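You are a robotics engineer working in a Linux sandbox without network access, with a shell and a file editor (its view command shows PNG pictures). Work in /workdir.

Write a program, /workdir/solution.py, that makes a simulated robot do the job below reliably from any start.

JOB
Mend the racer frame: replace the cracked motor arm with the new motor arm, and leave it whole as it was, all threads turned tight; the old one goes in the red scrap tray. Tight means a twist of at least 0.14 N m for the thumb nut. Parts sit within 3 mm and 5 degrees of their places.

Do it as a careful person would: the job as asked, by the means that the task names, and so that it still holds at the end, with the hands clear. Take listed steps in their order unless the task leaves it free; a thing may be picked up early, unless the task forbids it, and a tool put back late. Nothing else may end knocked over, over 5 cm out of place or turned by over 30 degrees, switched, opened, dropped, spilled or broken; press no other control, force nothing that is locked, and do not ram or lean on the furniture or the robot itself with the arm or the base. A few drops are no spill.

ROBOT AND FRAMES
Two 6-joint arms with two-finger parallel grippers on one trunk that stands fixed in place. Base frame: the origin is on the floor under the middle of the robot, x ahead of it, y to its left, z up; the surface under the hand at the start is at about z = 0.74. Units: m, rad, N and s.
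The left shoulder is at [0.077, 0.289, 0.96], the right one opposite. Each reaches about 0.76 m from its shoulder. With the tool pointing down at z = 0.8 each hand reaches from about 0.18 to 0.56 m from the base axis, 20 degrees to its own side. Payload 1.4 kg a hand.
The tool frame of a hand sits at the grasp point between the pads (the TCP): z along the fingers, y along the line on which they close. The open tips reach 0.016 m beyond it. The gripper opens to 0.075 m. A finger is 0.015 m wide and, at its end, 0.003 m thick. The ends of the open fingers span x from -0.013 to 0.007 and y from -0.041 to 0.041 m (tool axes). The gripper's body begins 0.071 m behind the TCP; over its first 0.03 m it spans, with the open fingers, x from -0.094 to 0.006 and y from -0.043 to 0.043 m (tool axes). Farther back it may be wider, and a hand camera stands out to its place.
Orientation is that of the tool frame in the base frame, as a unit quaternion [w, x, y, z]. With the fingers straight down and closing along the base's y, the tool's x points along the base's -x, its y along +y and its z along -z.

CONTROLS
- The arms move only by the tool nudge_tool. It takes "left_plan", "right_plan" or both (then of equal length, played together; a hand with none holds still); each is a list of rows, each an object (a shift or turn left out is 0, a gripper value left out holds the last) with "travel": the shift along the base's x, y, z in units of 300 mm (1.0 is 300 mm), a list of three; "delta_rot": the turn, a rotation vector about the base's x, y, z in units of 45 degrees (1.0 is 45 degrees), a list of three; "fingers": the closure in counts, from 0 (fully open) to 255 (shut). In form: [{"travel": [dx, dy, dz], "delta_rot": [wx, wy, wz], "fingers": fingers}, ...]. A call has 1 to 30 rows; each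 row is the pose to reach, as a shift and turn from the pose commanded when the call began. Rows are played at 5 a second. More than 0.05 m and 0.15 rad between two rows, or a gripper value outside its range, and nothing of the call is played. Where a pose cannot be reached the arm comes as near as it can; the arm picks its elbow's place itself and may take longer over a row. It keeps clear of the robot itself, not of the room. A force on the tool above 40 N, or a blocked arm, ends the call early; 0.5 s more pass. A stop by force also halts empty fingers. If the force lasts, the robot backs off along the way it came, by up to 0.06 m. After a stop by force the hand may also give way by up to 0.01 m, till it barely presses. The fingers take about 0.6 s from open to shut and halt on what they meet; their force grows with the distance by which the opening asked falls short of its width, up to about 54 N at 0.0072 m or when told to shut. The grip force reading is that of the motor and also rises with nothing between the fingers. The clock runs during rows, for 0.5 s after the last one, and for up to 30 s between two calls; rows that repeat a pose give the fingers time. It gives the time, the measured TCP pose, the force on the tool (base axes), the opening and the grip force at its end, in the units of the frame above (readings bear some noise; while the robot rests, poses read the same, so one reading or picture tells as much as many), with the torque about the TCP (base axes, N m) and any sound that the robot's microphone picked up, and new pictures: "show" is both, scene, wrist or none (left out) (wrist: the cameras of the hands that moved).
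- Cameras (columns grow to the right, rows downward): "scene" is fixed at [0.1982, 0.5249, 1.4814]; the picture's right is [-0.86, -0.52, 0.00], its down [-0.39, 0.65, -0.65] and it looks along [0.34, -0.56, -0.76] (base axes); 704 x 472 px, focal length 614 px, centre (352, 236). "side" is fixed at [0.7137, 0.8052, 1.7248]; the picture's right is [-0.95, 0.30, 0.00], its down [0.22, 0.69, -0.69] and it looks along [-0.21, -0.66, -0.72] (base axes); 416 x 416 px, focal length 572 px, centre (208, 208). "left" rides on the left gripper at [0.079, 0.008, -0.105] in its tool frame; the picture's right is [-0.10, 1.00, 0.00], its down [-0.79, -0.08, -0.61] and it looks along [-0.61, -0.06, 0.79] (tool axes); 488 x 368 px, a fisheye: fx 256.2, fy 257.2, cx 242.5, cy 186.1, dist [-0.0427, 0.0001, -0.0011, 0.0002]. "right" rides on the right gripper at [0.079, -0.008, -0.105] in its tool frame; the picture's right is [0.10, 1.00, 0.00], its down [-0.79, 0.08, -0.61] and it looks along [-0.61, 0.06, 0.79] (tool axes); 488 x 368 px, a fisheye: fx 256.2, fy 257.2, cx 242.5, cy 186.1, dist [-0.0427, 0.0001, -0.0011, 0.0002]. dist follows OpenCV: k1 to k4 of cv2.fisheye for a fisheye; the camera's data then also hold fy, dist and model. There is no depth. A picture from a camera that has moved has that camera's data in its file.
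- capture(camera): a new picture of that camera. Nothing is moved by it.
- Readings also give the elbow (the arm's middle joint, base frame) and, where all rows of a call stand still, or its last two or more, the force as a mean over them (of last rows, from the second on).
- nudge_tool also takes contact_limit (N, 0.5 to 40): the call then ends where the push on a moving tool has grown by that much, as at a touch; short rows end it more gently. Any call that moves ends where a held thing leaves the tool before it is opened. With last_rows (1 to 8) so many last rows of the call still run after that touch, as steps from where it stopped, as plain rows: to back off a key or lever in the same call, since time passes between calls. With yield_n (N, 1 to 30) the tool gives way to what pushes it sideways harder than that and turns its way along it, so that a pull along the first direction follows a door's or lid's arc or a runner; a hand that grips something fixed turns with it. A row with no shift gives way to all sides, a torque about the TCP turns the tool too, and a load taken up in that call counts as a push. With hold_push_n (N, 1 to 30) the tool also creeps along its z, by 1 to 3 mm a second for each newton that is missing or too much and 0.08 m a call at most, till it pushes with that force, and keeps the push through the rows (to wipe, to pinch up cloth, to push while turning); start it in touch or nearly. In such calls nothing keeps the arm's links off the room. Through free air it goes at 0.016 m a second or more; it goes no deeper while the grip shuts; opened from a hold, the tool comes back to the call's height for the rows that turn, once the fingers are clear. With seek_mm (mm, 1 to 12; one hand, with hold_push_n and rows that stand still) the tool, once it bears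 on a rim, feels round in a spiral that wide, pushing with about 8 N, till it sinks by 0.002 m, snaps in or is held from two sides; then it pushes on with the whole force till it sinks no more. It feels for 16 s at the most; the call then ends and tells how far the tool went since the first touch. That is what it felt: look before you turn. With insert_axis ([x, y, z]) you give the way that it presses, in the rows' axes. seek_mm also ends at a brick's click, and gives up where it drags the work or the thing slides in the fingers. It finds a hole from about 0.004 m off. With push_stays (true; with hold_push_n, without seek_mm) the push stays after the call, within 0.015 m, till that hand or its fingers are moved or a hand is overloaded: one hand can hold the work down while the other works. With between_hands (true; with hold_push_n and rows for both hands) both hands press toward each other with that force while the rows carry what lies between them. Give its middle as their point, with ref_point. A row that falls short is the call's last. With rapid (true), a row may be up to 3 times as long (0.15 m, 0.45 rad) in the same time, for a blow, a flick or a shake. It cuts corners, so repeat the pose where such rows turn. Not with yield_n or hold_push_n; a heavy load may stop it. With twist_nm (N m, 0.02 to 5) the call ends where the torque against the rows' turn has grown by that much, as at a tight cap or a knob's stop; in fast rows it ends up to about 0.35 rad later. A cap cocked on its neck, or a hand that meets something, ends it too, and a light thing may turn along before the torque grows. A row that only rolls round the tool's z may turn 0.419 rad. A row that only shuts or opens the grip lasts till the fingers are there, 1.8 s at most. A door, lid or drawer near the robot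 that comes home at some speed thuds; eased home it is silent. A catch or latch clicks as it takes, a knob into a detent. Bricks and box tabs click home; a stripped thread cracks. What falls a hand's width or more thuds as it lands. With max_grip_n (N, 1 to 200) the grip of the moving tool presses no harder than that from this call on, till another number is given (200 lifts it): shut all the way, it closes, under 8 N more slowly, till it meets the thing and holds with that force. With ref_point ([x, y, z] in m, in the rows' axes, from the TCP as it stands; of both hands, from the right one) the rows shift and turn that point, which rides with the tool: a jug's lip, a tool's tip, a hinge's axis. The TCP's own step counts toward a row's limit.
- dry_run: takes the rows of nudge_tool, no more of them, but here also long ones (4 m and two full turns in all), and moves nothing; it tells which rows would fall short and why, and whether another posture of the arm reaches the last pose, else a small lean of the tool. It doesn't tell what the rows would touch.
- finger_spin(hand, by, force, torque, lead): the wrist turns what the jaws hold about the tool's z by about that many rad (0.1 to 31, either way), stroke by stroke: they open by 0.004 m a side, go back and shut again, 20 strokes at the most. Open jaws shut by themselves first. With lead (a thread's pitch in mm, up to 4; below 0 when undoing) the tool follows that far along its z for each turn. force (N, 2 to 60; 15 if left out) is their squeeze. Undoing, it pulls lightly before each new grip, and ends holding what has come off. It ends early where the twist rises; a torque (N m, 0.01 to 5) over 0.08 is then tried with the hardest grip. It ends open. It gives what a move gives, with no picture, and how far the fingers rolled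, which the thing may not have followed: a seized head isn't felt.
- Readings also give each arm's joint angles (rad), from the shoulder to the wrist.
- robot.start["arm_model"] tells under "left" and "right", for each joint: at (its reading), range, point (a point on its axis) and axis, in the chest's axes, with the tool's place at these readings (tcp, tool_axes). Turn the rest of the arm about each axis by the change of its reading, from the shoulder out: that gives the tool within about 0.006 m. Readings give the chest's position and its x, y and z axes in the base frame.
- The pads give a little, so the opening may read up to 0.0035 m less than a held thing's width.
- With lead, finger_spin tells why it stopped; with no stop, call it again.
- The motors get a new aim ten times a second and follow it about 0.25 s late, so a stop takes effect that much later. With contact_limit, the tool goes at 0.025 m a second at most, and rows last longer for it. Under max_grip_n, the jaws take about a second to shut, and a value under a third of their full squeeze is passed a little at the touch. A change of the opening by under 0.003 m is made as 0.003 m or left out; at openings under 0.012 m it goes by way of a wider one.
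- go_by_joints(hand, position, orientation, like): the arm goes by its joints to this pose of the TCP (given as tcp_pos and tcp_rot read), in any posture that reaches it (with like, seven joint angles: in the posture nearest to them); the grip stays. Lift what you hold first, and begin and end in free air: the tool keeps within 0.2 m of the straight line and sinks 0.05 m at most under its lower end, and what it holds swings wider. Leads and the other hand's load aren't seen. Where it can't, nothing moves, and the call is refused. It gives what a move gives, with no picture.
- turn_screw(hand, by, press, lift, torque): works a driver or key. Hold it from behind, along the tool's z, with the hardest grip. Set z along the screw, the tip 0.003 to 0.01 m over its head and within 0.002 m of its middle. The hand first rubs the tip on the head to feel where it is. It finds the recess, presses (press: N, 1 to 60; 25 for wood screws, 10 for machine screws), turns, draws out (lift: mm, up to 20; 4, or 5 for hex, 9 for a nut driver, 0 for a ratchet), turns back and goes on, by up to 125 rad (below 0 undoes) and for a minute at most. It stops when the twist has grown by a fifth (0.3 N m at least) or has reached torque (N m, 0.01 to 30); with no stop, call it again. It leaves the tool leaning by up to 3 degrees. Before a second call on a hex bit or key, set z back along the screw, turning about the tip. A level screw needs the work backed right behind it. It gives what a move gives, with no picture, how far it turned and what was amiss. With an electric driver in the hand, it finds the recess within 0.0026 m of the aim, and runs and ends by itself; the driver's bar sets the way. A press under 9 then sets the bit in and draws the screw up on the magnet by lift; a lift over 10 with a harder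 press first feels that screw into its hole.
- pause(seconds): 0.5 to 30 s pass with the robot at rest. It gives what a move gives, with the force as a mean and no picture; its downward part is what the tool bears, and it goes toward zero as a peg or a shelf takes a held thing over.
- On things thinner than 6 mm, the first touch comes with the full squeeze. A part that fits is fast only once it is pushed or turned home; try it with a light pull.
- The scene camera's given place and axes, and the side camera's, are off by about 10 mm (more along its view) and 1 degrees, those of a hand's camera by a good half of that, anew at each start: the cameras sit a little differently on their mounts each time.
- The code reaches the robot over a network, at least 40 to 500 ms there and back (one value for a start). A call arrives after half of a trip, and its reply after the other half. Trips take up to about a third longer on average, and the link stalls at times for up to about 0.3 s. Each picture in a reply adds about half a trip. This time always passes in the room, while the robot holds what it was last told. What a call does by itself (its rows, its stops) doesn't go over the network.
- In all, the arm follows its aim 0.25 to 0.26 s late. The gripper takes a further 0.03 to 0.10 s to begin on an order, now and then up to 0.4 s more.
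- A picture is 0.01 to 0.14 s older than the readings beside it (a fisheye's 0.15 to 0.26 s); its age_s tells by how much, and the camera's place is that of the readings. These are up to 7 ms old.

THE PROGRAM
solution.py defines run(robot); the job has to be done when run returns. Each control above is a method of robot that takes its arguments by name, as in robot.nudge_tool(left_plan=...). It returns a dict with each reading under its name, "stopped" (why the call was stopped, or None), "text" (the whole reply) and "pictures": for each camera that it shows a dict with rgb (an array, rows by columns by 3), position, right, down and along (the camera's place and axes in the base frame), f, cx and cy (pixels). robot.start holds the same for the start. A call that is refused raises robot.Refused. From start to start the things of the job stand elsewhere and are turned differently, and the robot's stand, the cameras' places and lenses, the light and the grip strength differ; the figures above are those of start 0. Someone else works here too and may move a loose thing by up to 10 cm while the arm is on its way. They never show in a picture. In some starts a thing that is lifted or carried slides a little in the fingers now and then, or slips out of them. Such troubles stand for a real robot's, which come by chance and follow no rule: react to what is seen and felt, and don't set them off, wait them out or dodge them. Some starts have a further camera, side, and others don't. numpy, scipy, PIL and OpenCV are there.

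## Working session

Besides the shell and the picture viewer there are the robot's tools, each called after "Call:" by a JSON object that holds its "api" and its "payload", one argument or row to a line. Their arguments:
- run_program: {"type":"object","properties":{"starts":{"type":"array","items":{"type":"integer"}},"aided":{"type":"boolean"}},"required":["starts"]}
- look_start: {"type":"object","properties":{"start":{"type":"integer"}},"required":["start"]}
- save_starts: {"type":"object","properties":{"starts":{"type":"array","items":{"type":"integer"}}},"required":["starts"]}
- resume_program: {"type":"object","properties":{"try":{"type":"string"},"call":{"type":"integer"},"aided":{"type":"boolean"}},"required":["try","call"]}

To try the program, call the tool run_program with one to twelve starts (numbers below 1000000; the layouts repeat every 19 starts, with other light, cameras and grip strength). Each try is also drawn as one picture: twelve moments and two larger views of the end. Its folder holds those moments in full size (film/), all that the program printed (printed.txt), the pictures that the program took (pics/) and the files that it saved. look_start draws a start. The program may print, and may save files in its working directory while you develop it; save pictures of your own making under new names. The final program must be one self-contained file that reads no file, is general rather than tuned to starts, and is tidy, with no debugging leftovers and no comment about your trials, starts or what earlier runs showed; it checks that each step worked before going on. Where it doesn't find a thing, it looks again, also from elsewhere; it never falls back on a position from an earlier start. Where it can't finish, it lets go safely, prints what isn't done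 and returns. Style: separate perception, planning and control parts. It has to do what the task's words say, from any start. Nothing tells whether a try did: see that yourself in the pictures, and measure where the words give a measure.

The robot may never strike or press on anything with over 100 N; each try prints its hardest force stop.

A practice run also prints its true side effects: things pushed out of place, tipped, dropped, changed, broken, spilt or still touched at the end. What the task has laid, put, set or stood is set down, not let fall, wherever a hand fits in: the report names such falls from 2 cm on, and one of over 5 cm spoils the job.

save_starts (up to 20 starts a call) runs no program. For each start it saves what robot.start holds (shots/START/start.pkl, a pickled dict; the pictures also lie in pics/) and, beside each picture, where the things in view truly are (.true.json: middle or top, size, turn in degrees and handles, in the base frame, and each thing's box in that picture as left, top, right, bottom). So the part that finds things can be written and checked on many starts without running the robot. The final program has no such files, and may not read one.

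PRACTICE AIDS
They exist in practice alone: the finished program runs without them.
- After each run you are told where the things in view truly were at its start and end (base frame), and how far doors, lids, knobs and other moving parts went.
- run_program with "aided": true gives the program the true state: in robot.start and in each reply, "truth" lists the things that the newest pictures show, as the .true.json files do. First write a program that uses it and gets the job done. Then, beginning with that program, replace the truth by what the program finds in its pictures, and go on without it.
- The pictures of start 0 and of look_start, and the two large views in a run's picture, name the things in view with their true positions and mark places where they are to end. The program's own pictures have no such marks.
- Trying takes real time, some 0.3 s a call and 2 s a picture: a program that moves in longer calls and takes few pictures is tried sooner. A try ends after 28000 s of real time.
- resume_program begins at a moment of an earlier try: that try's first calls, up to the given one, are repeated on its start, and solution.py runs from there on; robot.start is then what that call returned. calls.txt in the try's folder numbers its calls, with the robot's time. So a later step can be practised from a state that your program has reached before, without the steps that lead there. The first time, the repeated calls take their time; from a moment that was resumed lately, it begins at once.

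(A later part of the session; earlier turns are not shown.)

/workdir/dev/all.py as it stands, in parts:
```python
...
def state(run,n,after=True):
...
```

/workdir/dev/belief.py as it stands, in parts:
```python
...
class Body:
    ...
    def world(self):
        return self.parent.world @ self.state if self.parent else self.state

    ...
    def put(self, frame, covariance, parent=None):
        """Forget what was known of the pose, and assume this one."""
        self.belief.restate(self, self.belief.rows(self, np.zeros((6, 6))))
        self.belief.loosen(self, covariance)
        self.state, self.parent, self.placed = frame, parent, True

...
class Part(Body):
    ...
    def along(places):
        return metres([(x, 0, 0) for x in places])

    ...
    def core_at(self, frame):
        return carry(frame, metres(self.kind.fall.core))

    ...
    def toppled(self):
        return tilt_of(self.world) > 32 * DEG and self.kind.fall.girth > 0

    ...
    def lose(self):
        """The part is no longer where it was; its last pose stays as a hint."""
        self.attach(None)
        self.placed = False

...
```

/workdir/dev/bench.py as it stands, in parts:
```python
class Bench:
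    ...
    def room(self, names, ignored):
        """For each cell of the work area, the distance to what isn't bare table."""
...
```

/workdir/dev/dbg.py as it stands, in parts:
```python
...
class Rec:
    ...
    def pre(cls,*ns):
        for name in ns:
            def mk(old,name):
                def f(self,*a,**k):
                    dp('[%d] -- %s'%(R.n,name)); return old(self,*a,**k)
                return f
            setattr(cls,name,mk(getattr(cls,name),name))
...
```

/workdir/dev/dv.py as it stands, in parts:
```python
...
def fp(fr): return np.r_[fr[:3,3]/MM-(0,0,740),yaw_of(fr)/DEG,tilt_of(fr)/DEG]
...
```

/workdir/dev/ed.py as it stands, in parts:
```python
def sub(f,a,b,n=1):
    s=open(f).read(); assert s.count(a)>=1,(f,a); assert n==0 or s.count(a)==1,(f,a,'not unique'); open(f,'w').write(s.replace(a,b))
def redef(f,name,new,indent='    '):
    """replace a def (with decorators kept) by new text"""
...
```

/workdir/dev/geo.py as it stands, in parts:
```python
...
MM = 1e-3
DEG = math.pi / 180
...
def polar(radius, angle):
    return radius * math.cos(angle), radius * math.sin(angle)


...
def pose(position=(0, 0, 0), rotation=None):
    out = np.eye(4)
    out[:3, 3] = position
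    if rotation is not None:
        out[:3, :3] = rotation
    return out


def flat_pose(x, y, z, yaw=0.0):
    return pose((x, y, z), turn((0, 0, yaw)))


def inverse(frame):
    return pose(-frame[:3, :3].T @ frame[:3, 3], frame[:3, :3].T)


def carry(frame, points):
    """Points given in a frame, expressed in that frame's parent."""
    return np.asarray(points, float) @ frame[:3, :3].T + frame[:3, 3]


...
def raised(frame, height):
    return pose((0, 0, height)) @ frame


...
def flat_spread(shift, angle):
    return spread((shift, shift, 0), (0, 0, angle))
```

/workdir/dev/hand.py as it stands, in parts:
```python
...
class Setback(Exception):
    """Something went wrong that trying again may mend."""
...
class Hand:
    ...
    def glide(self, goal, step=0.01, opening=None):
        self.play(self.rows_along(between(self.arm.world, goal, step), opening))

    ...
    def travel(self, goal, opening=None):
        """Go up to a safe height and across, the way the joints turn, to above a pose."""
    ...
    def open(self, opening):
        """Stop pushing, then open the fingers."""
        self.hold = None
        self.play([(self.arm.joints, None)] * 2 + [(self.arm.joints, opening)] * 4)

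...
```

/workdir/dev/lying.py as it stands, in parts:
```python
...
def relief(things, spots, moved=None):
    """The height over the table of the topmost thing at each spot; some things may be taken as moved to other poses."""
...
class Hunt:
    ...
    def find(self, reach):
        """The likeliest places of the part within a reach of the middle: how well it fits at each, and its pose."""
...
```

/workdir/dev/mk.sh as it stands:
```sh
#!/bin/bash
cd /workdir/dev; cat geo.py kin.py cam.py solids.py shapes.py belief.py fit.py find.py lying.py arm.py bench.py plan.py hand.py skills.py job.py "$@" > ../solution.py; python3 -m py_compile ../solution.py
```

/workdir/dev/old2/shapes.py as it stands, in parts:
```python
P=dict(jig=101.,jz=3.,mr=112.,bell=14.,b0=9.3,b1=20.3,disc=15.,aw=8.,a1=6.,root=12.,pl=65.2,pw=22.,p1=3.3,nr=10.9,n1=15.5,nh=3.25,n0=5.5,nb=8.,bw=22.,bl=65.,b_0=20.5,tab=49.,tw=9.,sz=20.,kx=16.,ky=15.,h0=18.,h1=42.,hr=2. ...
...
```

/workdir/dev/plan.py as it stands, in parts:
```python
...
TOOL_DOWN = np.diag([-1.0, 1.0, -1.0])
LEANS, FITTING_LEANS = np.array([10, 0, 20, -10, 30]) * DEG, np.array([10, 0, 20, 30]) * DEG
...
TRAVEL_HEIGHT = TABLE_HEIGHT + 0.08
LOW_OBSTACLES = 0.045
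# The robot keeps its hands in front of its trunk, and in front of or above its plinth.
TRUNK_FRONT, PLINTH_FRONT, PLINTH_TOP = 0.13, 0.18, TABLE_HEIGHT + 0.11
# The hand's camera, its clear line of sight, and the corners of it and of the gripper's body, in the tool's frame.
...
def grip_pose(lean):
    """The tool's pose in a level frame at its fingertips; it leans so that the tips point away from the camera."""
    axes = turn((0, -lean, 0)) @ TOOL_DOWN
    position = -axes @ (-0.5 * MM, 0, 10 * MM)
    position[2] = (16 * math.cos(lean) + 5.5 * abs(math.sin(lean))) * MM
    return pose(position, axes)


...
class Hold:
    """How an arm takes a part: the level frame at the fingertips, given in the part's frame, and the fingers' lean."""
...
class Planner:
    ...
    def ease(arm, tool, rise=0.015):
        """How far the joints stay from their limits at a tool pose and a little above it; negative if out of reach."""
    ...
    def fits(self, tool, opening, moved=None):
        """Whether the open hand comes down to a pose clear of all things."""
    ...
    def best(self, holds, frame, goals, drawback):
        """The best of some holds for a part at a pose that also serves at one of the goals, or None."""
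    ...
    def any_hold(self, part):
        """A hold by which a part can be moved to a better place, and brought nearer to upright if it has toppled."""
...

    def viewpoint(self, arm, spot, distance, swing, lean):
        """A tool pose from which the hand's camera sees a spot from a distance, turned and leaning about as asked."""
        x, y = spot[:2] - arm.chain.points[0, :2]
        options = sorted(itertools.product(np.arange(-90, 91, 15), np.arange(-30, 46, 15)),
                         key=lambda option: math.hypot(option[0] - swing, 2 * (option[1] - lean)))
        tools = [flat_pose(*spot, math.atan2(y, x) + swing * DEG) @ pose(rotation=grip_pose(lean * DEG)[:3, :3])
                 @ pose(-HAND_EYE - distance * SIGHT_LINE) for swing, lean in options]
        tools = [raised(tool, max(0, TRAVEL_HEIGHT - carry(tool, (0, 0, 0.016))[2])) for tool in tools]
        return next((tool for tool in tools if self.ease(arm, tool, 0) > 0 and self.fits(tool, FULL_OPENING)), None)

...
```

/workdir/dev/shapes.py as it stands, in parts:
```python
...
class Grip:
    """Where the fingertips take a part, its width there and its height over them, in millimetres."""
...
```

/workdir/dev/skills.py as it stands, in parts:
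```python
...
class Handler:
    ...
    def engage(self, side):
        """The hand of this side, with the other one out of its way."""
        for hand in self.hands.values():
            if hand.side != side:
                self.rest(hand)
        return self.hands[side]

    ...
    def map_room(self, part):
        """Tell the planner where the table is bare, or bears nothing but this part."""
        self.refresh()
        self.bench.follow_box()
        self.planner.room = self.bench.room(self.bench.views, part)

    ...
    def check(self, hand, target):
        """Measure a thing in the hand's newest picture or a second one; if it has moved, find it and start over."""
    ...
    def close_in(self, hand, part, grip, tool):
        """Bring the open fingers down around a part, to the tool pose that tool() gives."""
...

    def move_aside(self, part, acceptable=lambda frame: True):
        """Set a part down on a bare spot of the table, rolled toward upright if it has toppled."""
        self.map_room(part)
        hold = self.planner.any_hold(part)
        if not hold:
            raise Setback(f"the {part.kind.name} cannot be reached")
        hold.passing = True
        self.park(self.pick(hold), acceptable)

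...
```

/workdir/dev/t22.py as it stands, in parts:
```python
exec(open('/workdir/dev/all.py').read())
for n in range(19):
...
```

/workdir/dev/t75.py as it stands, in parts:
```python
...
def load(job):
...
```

```bash
cd /workdir/dev; cat dbg.py; echo ------; cat opt.py; echo -----; cat ed.py; sed -n 232,256p ../runs/031_start172/calls.txt | cut -c1-150; grep -n "class Part" -A62 belief.py
```

```text
LOG=open('dbg.txt','w',buffering=1)
def dp(*a): print(*a,file=LOG)
class SystemExit_(Exception): pass
class Rec:
    def __init__(s,r): s._r=r; s.start=r.start; s.Refused=r.Refused; s.n=0; s.last=r.start; s.pics={}
    def __getattr__(s,name):
        if name.startswith('_'): raise AttributeError(name)
        def f(**kw):
            o=getattr(s._r,name)(**kw); s.n+=1
            if 'clock' in o or 'truth' in o: s.last=o
            s.pics.update(o.get('pictures',{}))
            if o.get('stopped'): dp('   [%d] STOPPED'%s.n,o['stopped'])
            for l in o['text'].split('\n'):
                if l and ('out of reach' in l or not l.startswith(('left','right','chest','clock','taken'))): dp('   [%d] >'%s.n,l[:300])
            return o
        return f
CENTRES={'motor arm':(69.5,0,17.5),'cracked motor arm':(69.5,0,17.5),'clamp plate':(0,0,10),'thumb nut':(0,0,8),'scrap tray':(0,0,14)}
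def terr(R,part):
    c=carry(part.world,np.array(CENTRES[part.kind.name])*MM); T=[t for t in R.last.get('truth',[]) if t['name']==part.kind.name]
    if not T: return ''
    t=min(T,key=lambda t:np.linalg.norm(t['centre']-c))
    return ' | %s true %s y%.0f t%.0f err %s'%(part.kind.name[:5],(np.array(t['centre'])*1000-(0,0,740)).round().astype(int),t['yaw'],t.get('tilt',0),(c-t['centre'])/MM)
def instrument(R,rep):
    B=rep.bench; os.makedirs('snaps',exist_ok=True)
    def wrap_(cls,name,post):
        old=getattr(cls,name)
        def f(self,*a,**k):
            r=old(self,*a,**k); post(self,r,*a,**k); return r
        setattr(cls,name,f)
    def pre(cls,*ns):
        for name in ns:
            def mk(old,name):
                def f(self,*a,**k):
                    dp('[%d] -- %s'%(R.n,name)); return old(self,*a,**k)
                return f
            setattr(cls,name,mk(getattr(cls,name),name))
    pre(Handler,'seek','close_in','take_hold','draw_out','let_go','set_down','park','offer','rest')
    pre(NutDriver,'start_on_thread','run_down','tighten'); pre(Hand,'wait')
    wrap_(NutDriver,'catch_thread',lambda s,r,*a: dp('    catch ->',r))
    wrap_(Bench,'adopt',lambda s,r,name,part,fr: dp('    adopt',fp(part.world),'parent' if part.parent else '',terr(R,part)))
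    wrap_(Handler,'hunt',lambda s,r,part,spot,d,reach: dp('[%d]   hunt'%R.n,(spot/MM).round()[:2],d,' '.join('%.2f %s t%.0f;'%(a,(carry(f,np.array(part.kind.fall.core)*MM)/MM-(0,0,740)).round().astype(int),tilt_of(f)/DEG) for a,f in r)))
    wrap_(Planner,'any_hold',lambda s,r,part: dp('    any_hold',r and (r.arm.side,round(yaw_of(part.world@r.frame)/DEG),round(r.lean/DEG),round(tilt_of(r.lies()[0])/DEG))))
    old_obs=Bench.observe
    LAST=[]
    wrap_(Sighting,'confirm',lambda s,r,*a,**k: LAST.append(sshow(B,s,r)))
    def obs(self,name,target=None):
        before=snap(rep); LAST.clear(); reaches=None; r=old_obs(self,name,target); load=self.load_of(name); A=self.arms[name]
        s='[%d] %s tip %s w%.1f F%s %s'%(R.n,'ok ' if r else 'BAD',fp(A.world@pose((0,0,0.016),TOOL_DOWN))[:4],A.opening/MM,np.array(R.last.get(name+'_force',[0])),' '.join(LAST))
        if load: s+=' held %s'%fp(inverse(self.body.world)@raised(load.world,0.74))+terr(R,load)
        elif isinstance(target,Part): s+=(' h %.2f'%(target.state[2,3]/MM-33) if target.kind is NUT and target.parent else '')+terr(R,target)
        dp(s)
        P=dict(R.pics[name]); P['rgb']=cv2.imencode('.png',np.asarray(P['rgb']))[1]
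        pickle.dump((before,snap(rep),name,None if target is None else self.belief.nodes.index(target),reaches,P,R.last.get('truth')),open('snaps/%04d.pkl'%R.n,'wb'))
        return r
    Bench.observe=obs
    wrap_(Bench,'search',lambda s,r,name,part,*a,**k: dp('    search',name,part.kind.name,'%.2f'%r[0],fp(r[1])))
    wrap_(Bench,'register',lambda s,r,name: dp('    register',name,r))
    wrap_(Planner,'hold',lambda s,r,*a,**k: dp('    hold',r and (r.arm.side,round(r.heading/DEG),round(r.lean/DEG))))
    wrap_(Planner,'sweep',lambda s,r,*a,**k: dp('    sweep',np.array([r.lean,r.low,r.high])/DEG))
    wrap_(Planner,'parking',lambda s,r,*a,**k: dp('    parking',None if r is None else fp(r)))
    wrap_(Bench,'parting',lambda s,r,*a: dp('[%d] height %.1f racer lift %.1f'%(R.n,r[0]/MM,r[1]/MM),[(t['centre'],t.get('tilt')) for t in R.last.get('truth',[]) if t['name']=='racer body']))
    wrap_(Handler,'offer',lambda s,r,*a: dp('    offer ->',np.array(r)/MM))
    wrap_(NutDriver,'stroke',lambda s,r,*a: dp('      turns %.2f'%s.turns))
    RAW=open('raw.pkl','wb')
    old_play=Hand.play
    def play(self,rows,show='wrist',**k):
        old_play(self,rows,show,**k)
        pickle.dump((R.n,self.side,self.aim_joints,self.arm.joints,{k:v for k,v in self.reply.items() if k not in('pictures','text')}),RAW); RAW.flush()
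        if show=='none': dp('[%d]     T %s F %s w%.1f g%.0f'%(R.n,self.reply[self.side+'_torque'],self.reply[self.side+'_force'],self.arm.opening/MM,self.reply[self.side+'_gripper_force']))
    Hand.play=play
def run(robot):
    R=Rec(robot); first=0; S=None
    if robot.start['clock']>1:
        cands=[pickle.load(open(f,'rb')) for f in sorted(glob.glob('/workdir/runs/*_start%s/step*.pkl'%os.getcwd().split('start')[-1]),reverse=True)]
        S=min(cands,key=lambda c:abs(c['clock']-robot.start['clock'])); print('resume',S['n'],S['clock'],robot.start['clock'],S['pos'],robot.start['left_tcp_pos'])
        R.start=pickle.load(open(S['start'],'rb')); first=S['k']; R.n=S['n']
    else: pickle.dump(robot.start,open('start.pkl','wb'))
    R.pics.update(R.start['pictures'])
    rep=Repair(R); instrument(R,rep)
    if S: unsnap(rep,S['snap'])
    drops=dict(globals().get('DROPS',{}).get(int(os.getcwd().split('start')[-1]) if 'start' in os.getcwd() else -1,{})); old_travel=Hand.travel
    def travel(self,goal,opening=None):
        if self.hold and k in drops:
            up,dx,dy=drops.pop(k); part=self.hold.part; dp('[%d] INJECT DROP'%R.n)
            if up is None: old_travel(self,goal,opening); up=1
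            top=pose((dx*MM,dy*MM,up*MM))@self.arm.world; rows=self.rows_along(between(self.arm.world,raised(top,0.02),0.012))
            self.hold=None; m=max(1,round(up/12))
            self.play([(j,None if i<m else (part.kind.grip.width+10)*MM) for i,(j,_) in enumerate(rows[:m+2])]+[(rows[m+1][0],None)]*4)
            part.lose()
            rep.handler.refresh(); dp('[%d] DROPPED'%R.n,[(t['name'],t['centre'],t['yaw'],t.get('tilt')) for t in R.last['truth'] if t['name']==part.kind.name])
            self.wait(); dp('[%d] DROPPED'%R.n,[(t['name'],t['centre'],t['yaw'],t.get('tilt')) for t in R.last['truth'] if t['name']==part.kind.name])
            if globals().get('STOP_AT_DROP'): raise SystemExit_()
            raise Setback(f"the {part.kind.name} slipped out of the fingers")
        old_travel(self,goal,opening)
    Hand.travel=travel
    for k,(name,step) in list(enumerate(rep.steps()+[('withdraw',rep.withdraw)]))[first:]:
        if k>=globals().get('STOP',99): return
        for attempt in range(globals().get('TRIES',6)):
            if R.n and 'clock' in R.last: pickle.dump(dict(k=k,n=R.n,clock=R.last['clock'],pos=R.last['left_tcp_pos'],snap=snap(rep),start=S['start'] if S else os.path.abspath('start.pkl')),open('step%04d.pkl'%R.n,'wb'))
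            dp('[%d] ==== STEP %d %s'%(R.n,k,name))
            try:
                step(); break
            except SystemExit_:
                pickle.dump(dict(k=k,n=R.n,clock=R.last['clock'],pos=R.last['left_tcp_pos'],snap=snap(rep),start=S['start'] if S else os.path.abspath('start.pkl')),open('step%04d.pkl'%R.n,'wb')); return
            except (Setback,robot.Refused) as e:
                dp('[%d] SETBACK'%R.n,e); print('[%d] step %d:'%(R.n,k),e)
        else:
            print('NOT DONE',name); return
    print('done',R.n)
------
TRIES=7
def _drops(n):
    r=np.random.default_rng(n); ks=[(1,5),(2,6),(3,7),(4,8),(5,7),(3,6),(4,5),(6,8)][n%8]
    return {k:(None if r.random()<0.45 else r.uniform(12,45),r.uniform(-8,8),r.uniform(-8,8)) for k in ks}
DROPS={n:_drops(n) for n in range(168,192)}
-----
def sub(f,a,b,n=1):
    s=open(f).read(); assert s.count(a)>=1,(f,a); assert n==0 or s.count(a)==1,(f,a,'not unique'); open(f,'w').write(s.replace(a,b))
def redef(f,name,new,indent='    '):
    """replace a def (with decorators kept) by new text"""
    import re
    L=open(f).read().split('\n'); i=[k for k,l in enumerate(L) if l.startswith(indent+'def '+name+'(')]; assert len(i)==1,(f,name,i); i=i[0]; j=i+1
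    while j<len(L) and (not L[j].strip() or L[j].startswith(indent+' ')): j+=1
    while not L[j-1].strip(): j-=1
    L[i:j]=new.strip('\n').split('\n') if new.strip() else []
    if not new.strip() and not L[i].strip(): del L[i]
    open(f,'w').write('\n'.join(L))
232 808.6 s nudge_tool
233 811.7 s nudge_tool
234 814.4 s nudge_tool
235 821.7 s nudge_tool
236 823.8 s nudge_tool
237 824.0 s capture
238 824.1 s capture
239 825.4 s nudge_tool
240 828.1 s nudge_tool
241 834.8 s nudge_tool
242 836.3 s nudge_tool
243 843.0 s nudge_tool
244 847.5 s nudge_tool
245 857.6 s nudge_tool
246 863.9 s nudge_tool
247 868.1 s nudge_tool
248 874.2 s nudge_tool
249 874.9 s capture
250 875.1 s capture
251 875.5 s capture
252 875.7 s capture
253 879.2 s capture
254 879.3 s capture
255 879.8 s capture
256 879.9 s capture
102:class Part(Body):
103-    """A body that can be picked up or moved."""
104-
105-    def __init__(self, belief, kind):
106-        super().__init__(belief, kind.shape)
107-        self.kind, self.range_slack = kind, 8 * MM if kind is NUT else 0.0
108-
109-    @staticmethod
110-    def along(places):
111-        return metres([(x, 0, 0) for x in places])
112-
113-    def spine(self):
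114-        """Points in the room that cover the part's footprint."""
115-        return carry(self.world, self.along(self.kind.spine))
116-
117-    def holes(self):
118-        """The part's holes, in its own frame."""
119-        return self.along(self.kind.holes)
120-
121-    def spot(self):
122-        """The point in the room at which the fingertips take the part."""
123-        return carry(self.world, metres(self.kind.grip.spot))
124-
125-    def core_at(self, frame):
126-        return carry(frame, metres(self.kind.fall.core))
127-
128-    def corners(self):
129-        return np.vstack([solid.corners for solid in self.kind.fall.shape])
130-
131-    @property
132-    def askew(self):
133-        return tilt_of(self.world) > 4 * DEG
134-
135-    @property
136-    def toppled(self):
137-        return tilt_of(self.world) > 32 * DEG and self.kind.fall.girth > 0
138-
139-    def within(self, other, half_sizes):
140-        """Whether the part lies inside a rectangle about another body's middle."""
141-        return bool((np.abs(carry(inverse(other.world), self.spine())[:, :2]) < half_sizes).all())
142-
143-    def lose(self):
144-        """The part is no longer where it was; its last pose stays as a hint."""
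145-        self.attach(None)
146-        self.placed = False
147-
148-    def jostle(self, shift, angle):
149-        """Allow for a chance movement on the level, in millimetres and degrees."""
150-        self.loosen(flat_spread(shift, angle), pose(self.holes().mean(0)))
151-
152-
```

```bash
cd /workdir/dev; mkdir -p old14; cp geo.py kin.py cam.py solids.py shapes.py belief.py fit.py find.py lying.py arm.py bench.py plan.py hand.py skills.py job.py old14/; cp opt.py opt_031.py
python3 - <<'E'
exec(open('ed.py').read())
sub('plan.py','LOW_OBSTACLES = 0.045\n','LOW_OBSTACLES = 0.045\nDRAG_LENGTH, DRAG_OPENING = 0.03, 0.006\n')
sub('plan.py','''    def viewpoint(self,''','''    def drag(self, part):
        """An arm and two tool poses with which the fingertips draw a hemmed-in part along its freest way, or None."""
        corners, middle = carry(part.world, part.corners()), part.core_at(part.world)
        others = [thing for thing in self.bench.things if thing is not part]
        way = min((polar(DRAG_LENGTH, angle) for angle in np.arange(0, 360, 15) * DEG),
                  key=lambda way: relief(others, corners[:, :2] + np.linspace(0, way, 6)[:, None]).sum())
        headings = sorted(np.arange(-120, 121, 15) * DEG, key=abs)
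        for lean, heading, arm in itertools.product(LEANS, headings, self.bench.arms.values()):
            tools = [flat_pose(*middle[:2] + shift, corners[:, 2].max(), heading) @ grip_pose(lean) for shift in (0, way)]
            if all(self.ease(arm, tool) > 0 and self.fits(tool, DRAG_OPENING) for tool in tools):
                return arm, *tools
        return None

    def viewpoint(self,''')
sub('skills.py','''    def move_aside(self, part, acceptable=lambda frame: True):
        """Set a part down on a bare spot of the table, rolled toward upright if it has toppled."""
        self.map_room(part)
        hold = self.planner.any_hold(part)
        if not hold:
            raise Setback(f"the {part.kind.name} cannot be reached")
''','''    def drag_out(self, part):
        """Draw a part that the fingers cannot get around into the open, under their tips."""
        drag = self.planner.drag(part)
        if not drag:
            raise Setback(f"the {part.kind.name} cannot be reached")
        arm, start, end = drag
        hand = self.engage(arm.side)
        anchor = inverse(part.world)
        hand.travel(start, DRAG_OPENING)
        for height in (20 * MM, 6 * MM, 2 * MM):
            self.check(hand, part)
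            hand.glide(raised(pose((part.world @ anchor)[:3, 3]) @ start, height), 0.006)
        part.lose()
        hand.glide(raised(start, -4 * MM), 0.003)
        hand.glide(raised(end, -4 * MM), 0.003)
        hand.glide(raised(end, 25 * MM), 0.006)

    def move_aside(self, part, acceptable=lambda frame: True):
        """Set a part down on a bare spot of the table, rolled toward upright if it has toppled."""
        self.map_room(part)
        hold = self.planner.any_hold(part)
        if not hold:
            self.drag_out(part)
            raise Setback(f"the {part.kind.name} was hemmed in")
''')
E
cat > t82.py <<'E'
exec(open('/workdir/dev/all.py').read())
rep,B,name,t,re,truth=state('031_start172',248)
H=rep.handler; P=H.planner
nut=B.nuts[0]
tb=[t for t in truth if t['name']=='racer body'][0]
off=B.body.world[:2,3]-np.array(tb['centre'][:2])
nut.put(flat_pose(0.411+off[0],0.116+off[1],0.746),flat_spread(1,1))
P.room=B.room(B.views,nut)
t0=time.time(); d=P.drag(nut); print(time.time()-t0, d and (d[0].side,fp(d[1]@pose((0,0,0.016),TOOL_DOWN)),fp(d[2]@pose((0,0,0.016),TOOL_DOWN))))
E
export OMP_NUM_THREADS=1 OPENBLAS_NUM_THREADS=1; python3 t82.py; sed -n 1,143p geo.py | grep -n "^def " 
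```

```text
0.0578312873840332 ('left', array([404.5, 112.1,  23.1,   0. ,  10. ]), array([374.5, 112.1,  23.1,   0. ,  10. ]))
30:def metres(millimetres):
34:def lattice(*axes):
39:def polar(radius, angle):
43:def turn(vector):
48:def turn_of(matrix):
53:def pose(position=(0, 0, 0), rotation=None):
61:def flat_pose(x, y, z, yaw=0.0):
65:def inverse(frame):
69:def carry(frame, points):
74:def carry_all(frames, points):
80:def raised(frame, height):
84:def yaw_of(frame):
88:def tilt_of(frame):
92:def levelled(frame, height):
96:def wrap(angle):
100:def unit(vectors):
104:def ramp(values, zero, one):
108:def nudged(frame, twist, pivot):
114:def twist_between(old, new, pivot):
120:def offsets(frame, goal, points):
126:def adjoint(frame):
135:def spread(shift, angle):
140:def flat_spread(shift, angle):
```

```bash
cd /workdir/dev; python3 - <<'E'
exec(open('ed.py').read())
sub('plan.py','DRAG_LENGTH, DRAG_OPENING = 0.03, 0.006\n','DRAG_LENGTH = 0.03\n')
redef('plan.py','drag','''
    def drag(self, part):
        """A hold with the fingertips on top of a hemmed-in part, or None; and the freest shift to draw it along."""
        corners, (x, y, _) = carry(part.world, part.corners()), part.core_at(part.world)
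        others = [thing for thing in self.bench.things if thing is not part]
        way = min((polar(DRAG_LENGTH, angle) for angle in np.arange(0, 360, 15) * DEG),
                  key=lambda way: relief(others, corners[:, :2] + np.linspace(0, way, 6)[:, None]).sum())
        tops = [inverse(part.world) @ flat_pose(x, y, corners[:, 2].max(), yaw) for yaw in np.arange(0, 360, 20) * DEG]
        holds = [Hold(arm, part, top, lean, Grip(gap=3))
                 for arm in self.bench.arms.values() for top in tops for lean in LEANS]
        shift = pose((*way, 0))
        return self.best(holds, part.world, [shift @ part.world], lambda hold: abs(hold.lean)), shift
''')
redef('skills.py','drag_out','''
    def drag_out(self, part):
        """Draw a part that the fingers cannot get around into the open, under their tips."""
        hold, shift = self.planner.drag(part)
        if not hold:
            raise Setback(f"the {part.kind.name} cannot be reached")
        hand = self.engage(hold.arm.side)
        self.close_in(hand, part, hold.grip, lambda: part.world @ hold.tool)
        pressed = raised(part.world @ hold.tool, -4 * MM)
        part.lose()
        for tool in (pressed, shift @ pressed, raised(shift @ pressed, 25 * MM)):
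            hand.glide(tool, 0.004)
''')
sub('skills.py','''        if not hold:
            self.drag_out(part)
            raise Setback(f"the {part.kind.name} was hemmed in")
''','''        if not hold:
            self.drag_out(part)
            raise Setback(f"the {part.kind.name} lay where the fingers cannot get around it")
''')
sub('dbg.py',"pre(Handler,'seek',","pre(Handler,'drag_out','seek',")
E
sed -i 's/^t0=.*/t0=time.time(); h,s=P.drag(nut); print(time.time()-t0, h.arm.side,fp(nut.world@h.frame),h.lean\/DEG,s[:3,3])/' t82.py
export OMP_NUM_THREADS=1 OPENBLAS_NUM_THREADS=1; python3 t82.py; printf 'TRIES=7\nSTOP=8\n' > opt.py; ./mk.sh dv.py dbg.py opt.py; ls /workdir/runs | tail -3
```

```text
0.806096076965332 left [403.9 112.1  22.1   0.    0. ] 0.0 [-0.  0.  0.]
031_start177
031_start178
031_start179
```

Call:
{"api": "resume_program", "payload": {
  "try": "031_start172",
  "call": 239,
  "aided": true
}}

```text
start 172: the program ran to its end; ended at 1269 s after 120 calls; force stops 0; side effects: none; picture: runs/032_start172/film.png
truly, at the start (base frame, m): motor arm middle [0.529, 0.101, 0.78], turned -45.0 degrees; motor arm middle [0.529, 0.199, 0.78], turned 45.0 degrees; motor arm middle [0.431, 0.199, 0.78], turned 135.0 degrees; motor arm middle [0.431, 0.402, 0.757], turned -18.0 degrees; clamp plate middle [0.48, 0.15, 0.779], turned -90.0 degrees; thumb nut middle [0.428, 0.15, 0.781], turned -90.0 degrees; thumb nut middle [0.532, 0.15, 0.781], turned -90.0 degrees; cracked motor arm middle [0.431, 0.101, 0.78], turned -135.0 degrees; red scrap tray top [0.47, -0.1, 0.744], turned -90.0 degrees; receiver box middle [0.265, 0.17, 0.755], turned -96.0 degrees; scrap tray middle [0.47, -0.1, 0.754], turned -90.0 degrees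; racer body middle [0.48, 0.15, 0.763], turned -90.0 degrees
truly, at the end (base frame, m): motor arm middle [0.528, 0.1, 0.78], turned -46.0 degrees; motor arm middle [0.529, 0.199, 0.78], turned 46.0 degrees; motor arm middle [0.432, 0.2, 0.78], turned 133.0 degrees; motor arm middle [0.429, 0.102, 0.78], turned -137.0 degrees; clamp plate middle [0.48, 0.15, 0.779], turned -91.0 degrees; thumb nut middle [0.428, 0.151, 0.781], turned -58.0 degrees; thumb nut middle [0.429, 0.313, 0.748], turned -92.0 degrees; cracked motor arm middle [0.48, -0.103, 0.761], turned -89.0 degrees; red scrap tray top [0.484, -0.098, 0.744], turned -90.0 degrees; racer body middle [0.48, 0.15, 0.763], turned -91.0 degrees; receiver box middle [0.265, 0.17, 0.755], turned -96.0 degrees; scrap tray middle [0.484, -0.098, 0.754], turned -90.0 degrees; leaflet middle [0.79, 0.263, 0.873], turned -96.0 degrees
resume 239 825.4 825.4 [0.4233, 0.1356, 0.8572] [0.4233, 0.1355, 0.857]
[262] step 7: the thumb nut lay where the fingers cannot get around it
```

```bash
cd /workdir/runs; grep -n "drag_out" -A22 032_start172/dbg.txt | cut -c1-190; echo; for r in 031_start172 031_start171; do awk '/STEP 4/{f=1} /STEP 5/{f=0} f' $r/dbg.txt | awk '/set_down/{g=1} g' | cut -c1-210 | head -16; echo; done
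```

```text
31:[252] -- drag_out
32-[252] -- rest
33-[252] -- close_in
34-[253] ok  tip [403.7 110.   80.7   0. ] w5.6 F[-0.1 -0.8 -0.5] racer 824/891 (plate 111/117 new 74/97) n0 130/150 | thumb true [411 116  14] y-73 t0 err [-7.8 -3.3  0. ]
35-[254] ok  tip [399.3 112.7  31.8   0. ] w5.6 F[-1.6  0.6  0.8] racer 604/654 (plate 52/57 new 69/79) n0 44/65 | thumb true [411 116  14] y-73 t0 err [-8. -3.  0.]
36-[255] ok  tip [400.1 112.5  29.1   0. ] w5.6 F[-1.3  0.6  0.7] racer 587/647 (plate 51/57 new 71/79) n0 47/65 | thumb true [411 116  14] y-73 t0 err [-8.2 -3.1  0. ]
37-[256] ok  tip [400.7 112.2  23.8   0. ] w5.6 F[-0.5  0.5  2.2] racer 585/630 (plate 48/50 new 78/83) n0 46/58 | thumb true [411 116  14] y-73 t0 err [-8.3 -3.1  0. ]
38-[257] ok  tip [400.7 112.2  23.7   0. ] w5.6 F[ 0.7 -0.3  3.3] racer 578/628 (plate 46/49 new 78/83) n0 48/58 | thumb true [411 116  14] y-73 t0 err [-8.3 -3.2  0. ]
39-[258] ok  tip [400.7 112.2  23.6   0.1] w5.6 F[-1.3  0.   3.3] racer 576/624 (plate 46/47 new 75/83) n0 42/58 | thumb true [411 116  14] y-73 t0 err [-8.3 -3.1  0. ]
40-[259] ok  tip [400.7 112.2  23.6   0.1] w5.6 F[ 0.6 -0.2  5. ] racer 575/627 (plate 46/49 new 75/83) n0 43/59 | thumb true [411 116  14] y-73 t0 err [-8.4 -3.   0. ]
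41-[262] SETBACK the thumb nut lay where the fingers cannot get around it
42-[262] ==== STEP 7 screwing a thumb nut on
43-[262] -- rest
44-    sweep [ 10. -90.  90.]
45-[262] -- start_on_thread
46-[262] -- seek
47-[262] -- rest
48-[263] ok  tip [401.1 153.8 150.  -88.6] w74.8 F[ 1.3 -0.8  0.3] racer 1090/1211 (plate 183/215 new 88/104)
49-[263] -- rest
50-[264] ok  tip [365.5  88.3 152.1  31.5] w74.8 F[ 0.5  0.5 -0.5] racer 1135/1240 (plate 145/155 new 102/106)
51-[264] -- rest
52-[265] ok  tip [404.1 114.1 156.9 -28.9] w74.8 F[ 0.1 -1.1  0.9] racer 1203/1263 (plate 117/120 new 97/111)
53-[265]   hunt [403. 113.] 0.28 0.42 [387 113  15] t47;

[140] -- set_down
[141] ok  tip [ 473.3 -104.7   81.1   89.4] w14.8 F[ 1.1  1.2 -0.6] crk 93/101 !crk 94/102 racer 292/364 () tray 191/212 held [  -0.6 -188.    77.3  -89.7    1.1] | crack true [ 480 -104   95] y-89 t1 err [-6.5
[142] ok  tip [ 467.6 -107.7   19.8   89. ] w14.8 F[1.  0.6 0.1] !crk 62/117 !crk 49/118 !racer 45/80 () tray 202/267 held [  -5.4 -191.1   16.9  -90.6    0.1] | crack true [ 472 -106   33] y-90 t1 err [-4.5 -9
[143] ok  tip [ 466.1 -100.3    8.4   88.6] w14.8 F[-2.  -1.7  4.7] !crk 62/117 !crk 61/117 !racer 0/0 () tray 141/159 held [  -6.4 -183.6    5.9  -91.     0.4] | crack true [ 473 -100   23] y-90 t0 err [-7.1 -
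[143] -- let_go
[145] -- rest
[146] BAD tip [ 464.3 -102.9  146.1   -4.1] w74.4 F[-0.5 -0.6  0.1] racer 936/1046 () !tray 0/0 | scrap true [482 -96  14] y-90 t0 err [-17.5 -12.7   0. ]
[146] ok  tip [ 463.5 -102.5  146.2   -4.3] w74.4 F[-0.5 -0.6  0.1] racer 935/1045 () tray 509/578 | scrap true [482 -96  14] y-90 t0 err [-7.3 -7.2  0. ]

[170] -- set_down
[170] INJECT DROP
[174] DROPPED [('cracked motor arm', [0.515, -0.211, 0.761], -91.0, 0)]
[174] -- wait
[175] DROPPED [('cracked motor arm', [0.515, -0.211, 0.761], -91.0, 0)]
[175] SETBACK the cracked motor arm slipped out of the fingers
[175] ==== STEP 4 putting the cracked arm in the scrap tray
[175] -- rest
[177] ok  tip [ 475.6 -226.2  143.4   10.1] w75.0 F[3.  0.  1.2] racer 972/1067 () tray 274/498 | scrap true [ 520 -200   14] y-90 t0 err [-0.6 -8.   0. ]
```

```bash
cd /workdir/dev; export OMP_NUM_THREADS=1 OPENBLAS_NUM_THREADS=1; cat > t83.py <<'E'
import pickle,glob,numpy as np,sys,re
for d in sorted(glob.glob('/workdir/runs/031_start*')):
    last=None; out=[]
    for f in sorted(glob.glob(d+'/snaps/*.pkl')):
        T=pickle.load(open(f,'rb'))[-1] or []
        t=[t for t in T if t['name']=='scrap tray']
        if not t: continue
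        c=np.array(t[0]['centre'][:2])*1000; n=int(f[-8:-4])
        if last is not None and np.abs(c-last[1]).max()>1.5: out.append('%d->%d %s'%(last[0],n,(c-last[1]).round()))
        last=n,c
    L=open(d+'/dbg.txt').read(); seg=L[L.find('STEP 4'):L.find('STEP 5')]
    print(d[-3:],out,'let_go',re.findall(r'\[(\d+)\] -- let_go',seg))
E
python3 t83.py; python3 - <<'E'
import pickle,numpy as np
np.set_printoptions(suppress=True,precision=3,linewidth=200)
f=open('/workdir/runs/031_start172/raw.pkl','rb')
while 1:
    try: n,side,aim,j,r=pickle.load(f)
    except EOFError: break
    if 141<=n<=146: print(n,side,r[side+'_tcp_pos'],r[side+'_force'],r[side+'_grip_width'],(np.array(aim)-j),[ (t['name'][:5],t['centre']) for t in r.get('truth',[]) if t['name'] in('scrap tray','cracked motor arm')])
E
```

```text
168 ['150->153 [9. 0.]'] let_go ['150']
169 ['234->237 [8. 1.]'] let_go ['234']
170 ['178->181 [ 6. -1.]'] let_go ['178']
171 [] let_go []
172 ['142->143 [3. 4.]', '143->146 [9. 0.]'] let_go ['143']
173 ['151->152 [3. 1.]'] let_go ['152']
174 [] let_go ['166', '180']
175 ['147->148 [2. 0.]', '148->151 [8. 1.]'] let_go ['148']
176 [] let_go ['197']
177 ['299->302 [9. 0.]'] let_go ['299']
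178 ['198->201 [8. 0.]'] let_go ['198']
179 [] let_go ['174', '193', '225', '250']
141 right [0.4821, -0.0915, 0.8431] [1.1, 1.2, -0.6] 0.0148 [-0.005 -0.023  0.002  0.01  -0.01  -0.005] [('crack', [0.48, -0.104, 0.835]), ('scrap', [0.47, -0.1, 0.754])]
142 right [0.4735, -0.0899, 0.7802] [1.0, 0.6, 0.1] 0.0148 [ 0.001  0.01   0.009 -0.013 -0.007  0.007] [('crack', [0.472, -0.106, 0.773]), ('scrap', [0.47, -0.1, 0.754])]
143 right [0.4734, -0.0839, 0.7691] [-2.0, -1.7, 4.7] 0.0148 [ 0.007  0.028  0.001 -0.022  0.001  0.001] [('crack', [0.473, -0.1, 0.763]), ('scrap', [0.473, -0.096, 0.754])]
144 right [0.474, -0.0844, 0.7703] [1.0, -0.8, 0.2] 0.0338 [ 0.002  0.003  0.    -0.002  0.002 -0.002] [('crack', [0.48, -0.1, 0.761]), ('scrap', [0.482, -0.096, 0.754])]
145 right [0.4724, -0.0861, 0.789] [0.2, 0.8, -0.4] 0.0338 [ 0.002 -0.016 -0.005  0.01   0.     0.   ] [('crack', [0.478, -0.101, 0.761]), ('scrap', [0.482, -0.096, 0.754])]
146 right [0.4711, -0.0838, 0.9033] [-0.5, -0.6, 0.1] 0.0744 [ 0.005  0.02  -0.02   0.016  0.011  0.011] [('crack', [0.478, -0.101, 0.761]), ('scrap', [0.482, -0.096, 0.754])]
```

```bash
cd /workdir/dev; ./mk.sh; python3 lint.py; wc -l ../solution.py; grep -n "open(\|pickle\|truth\|import " ../solution.py; sed -n 1,30p ../solution.py
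```

```text
unused [] attrs set()
unused local edges {'eye'}
unused local move_aside {'frame'}
foreign attrs ['Refused', 'as_matrix', 'as_rotvec', 'capture', 'default_rng', 'equations', 'from_euler', 'from_matrix', 'from_quat', 'from_rotvec', 'multivariate_normal', 'nudge_tool', 'product', 'start']
lines 2399 longest 120 triple blank 0
2399 ../solution.py
10:import copy
11:import itertools
12:import math
13:from dataclasses import dataclass, field
14:from functools import partial
16:import cv2
17:import numpy as np
18:from scipy.spatial import ConvexHull
19:from scipy.spatial.transform import Rotation
1770:            self.open(self.arm.opening + 15 * MM)
1788:    def open(self, opening):
2045:        hand.open(grip.opening)
2243:                hand.open(TURNING_OPENING)
2271:                    hand.open(NUT.grip.opening)
"""Mend the racer frame: replace its cracked motor arm with the new one, and lay the old one in the scrap tray.

The arms' readings are some millimetres and degrees off, so all fine work is steered by the hands' cameras.

Geometry    poses, and the arms' kinematics
Perception  models of the things, fitted to the pictures in one joint estimate of arms, cameras and parts
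Planning    holds, strokes, viewpoints and parking places that are within reach and clear of other things
Control     the hands' motions, picking and placing, working the thumb nuts, and the job's steps
"""
import copy
import itertools
import math
from dataclasses import dataclass, field
from functools import partial

import cv2
import numpy as np
from scipy.spatial import ConvexHull
from scipy.spatial.transform import Rotation

# ======================================================================================================================
# Geometry
# ======================================================================================================================

MM = 1e-3
DEG = math.pi / 180
TABLE_HEIGHT = 0.74


def metres(millimetres):
```

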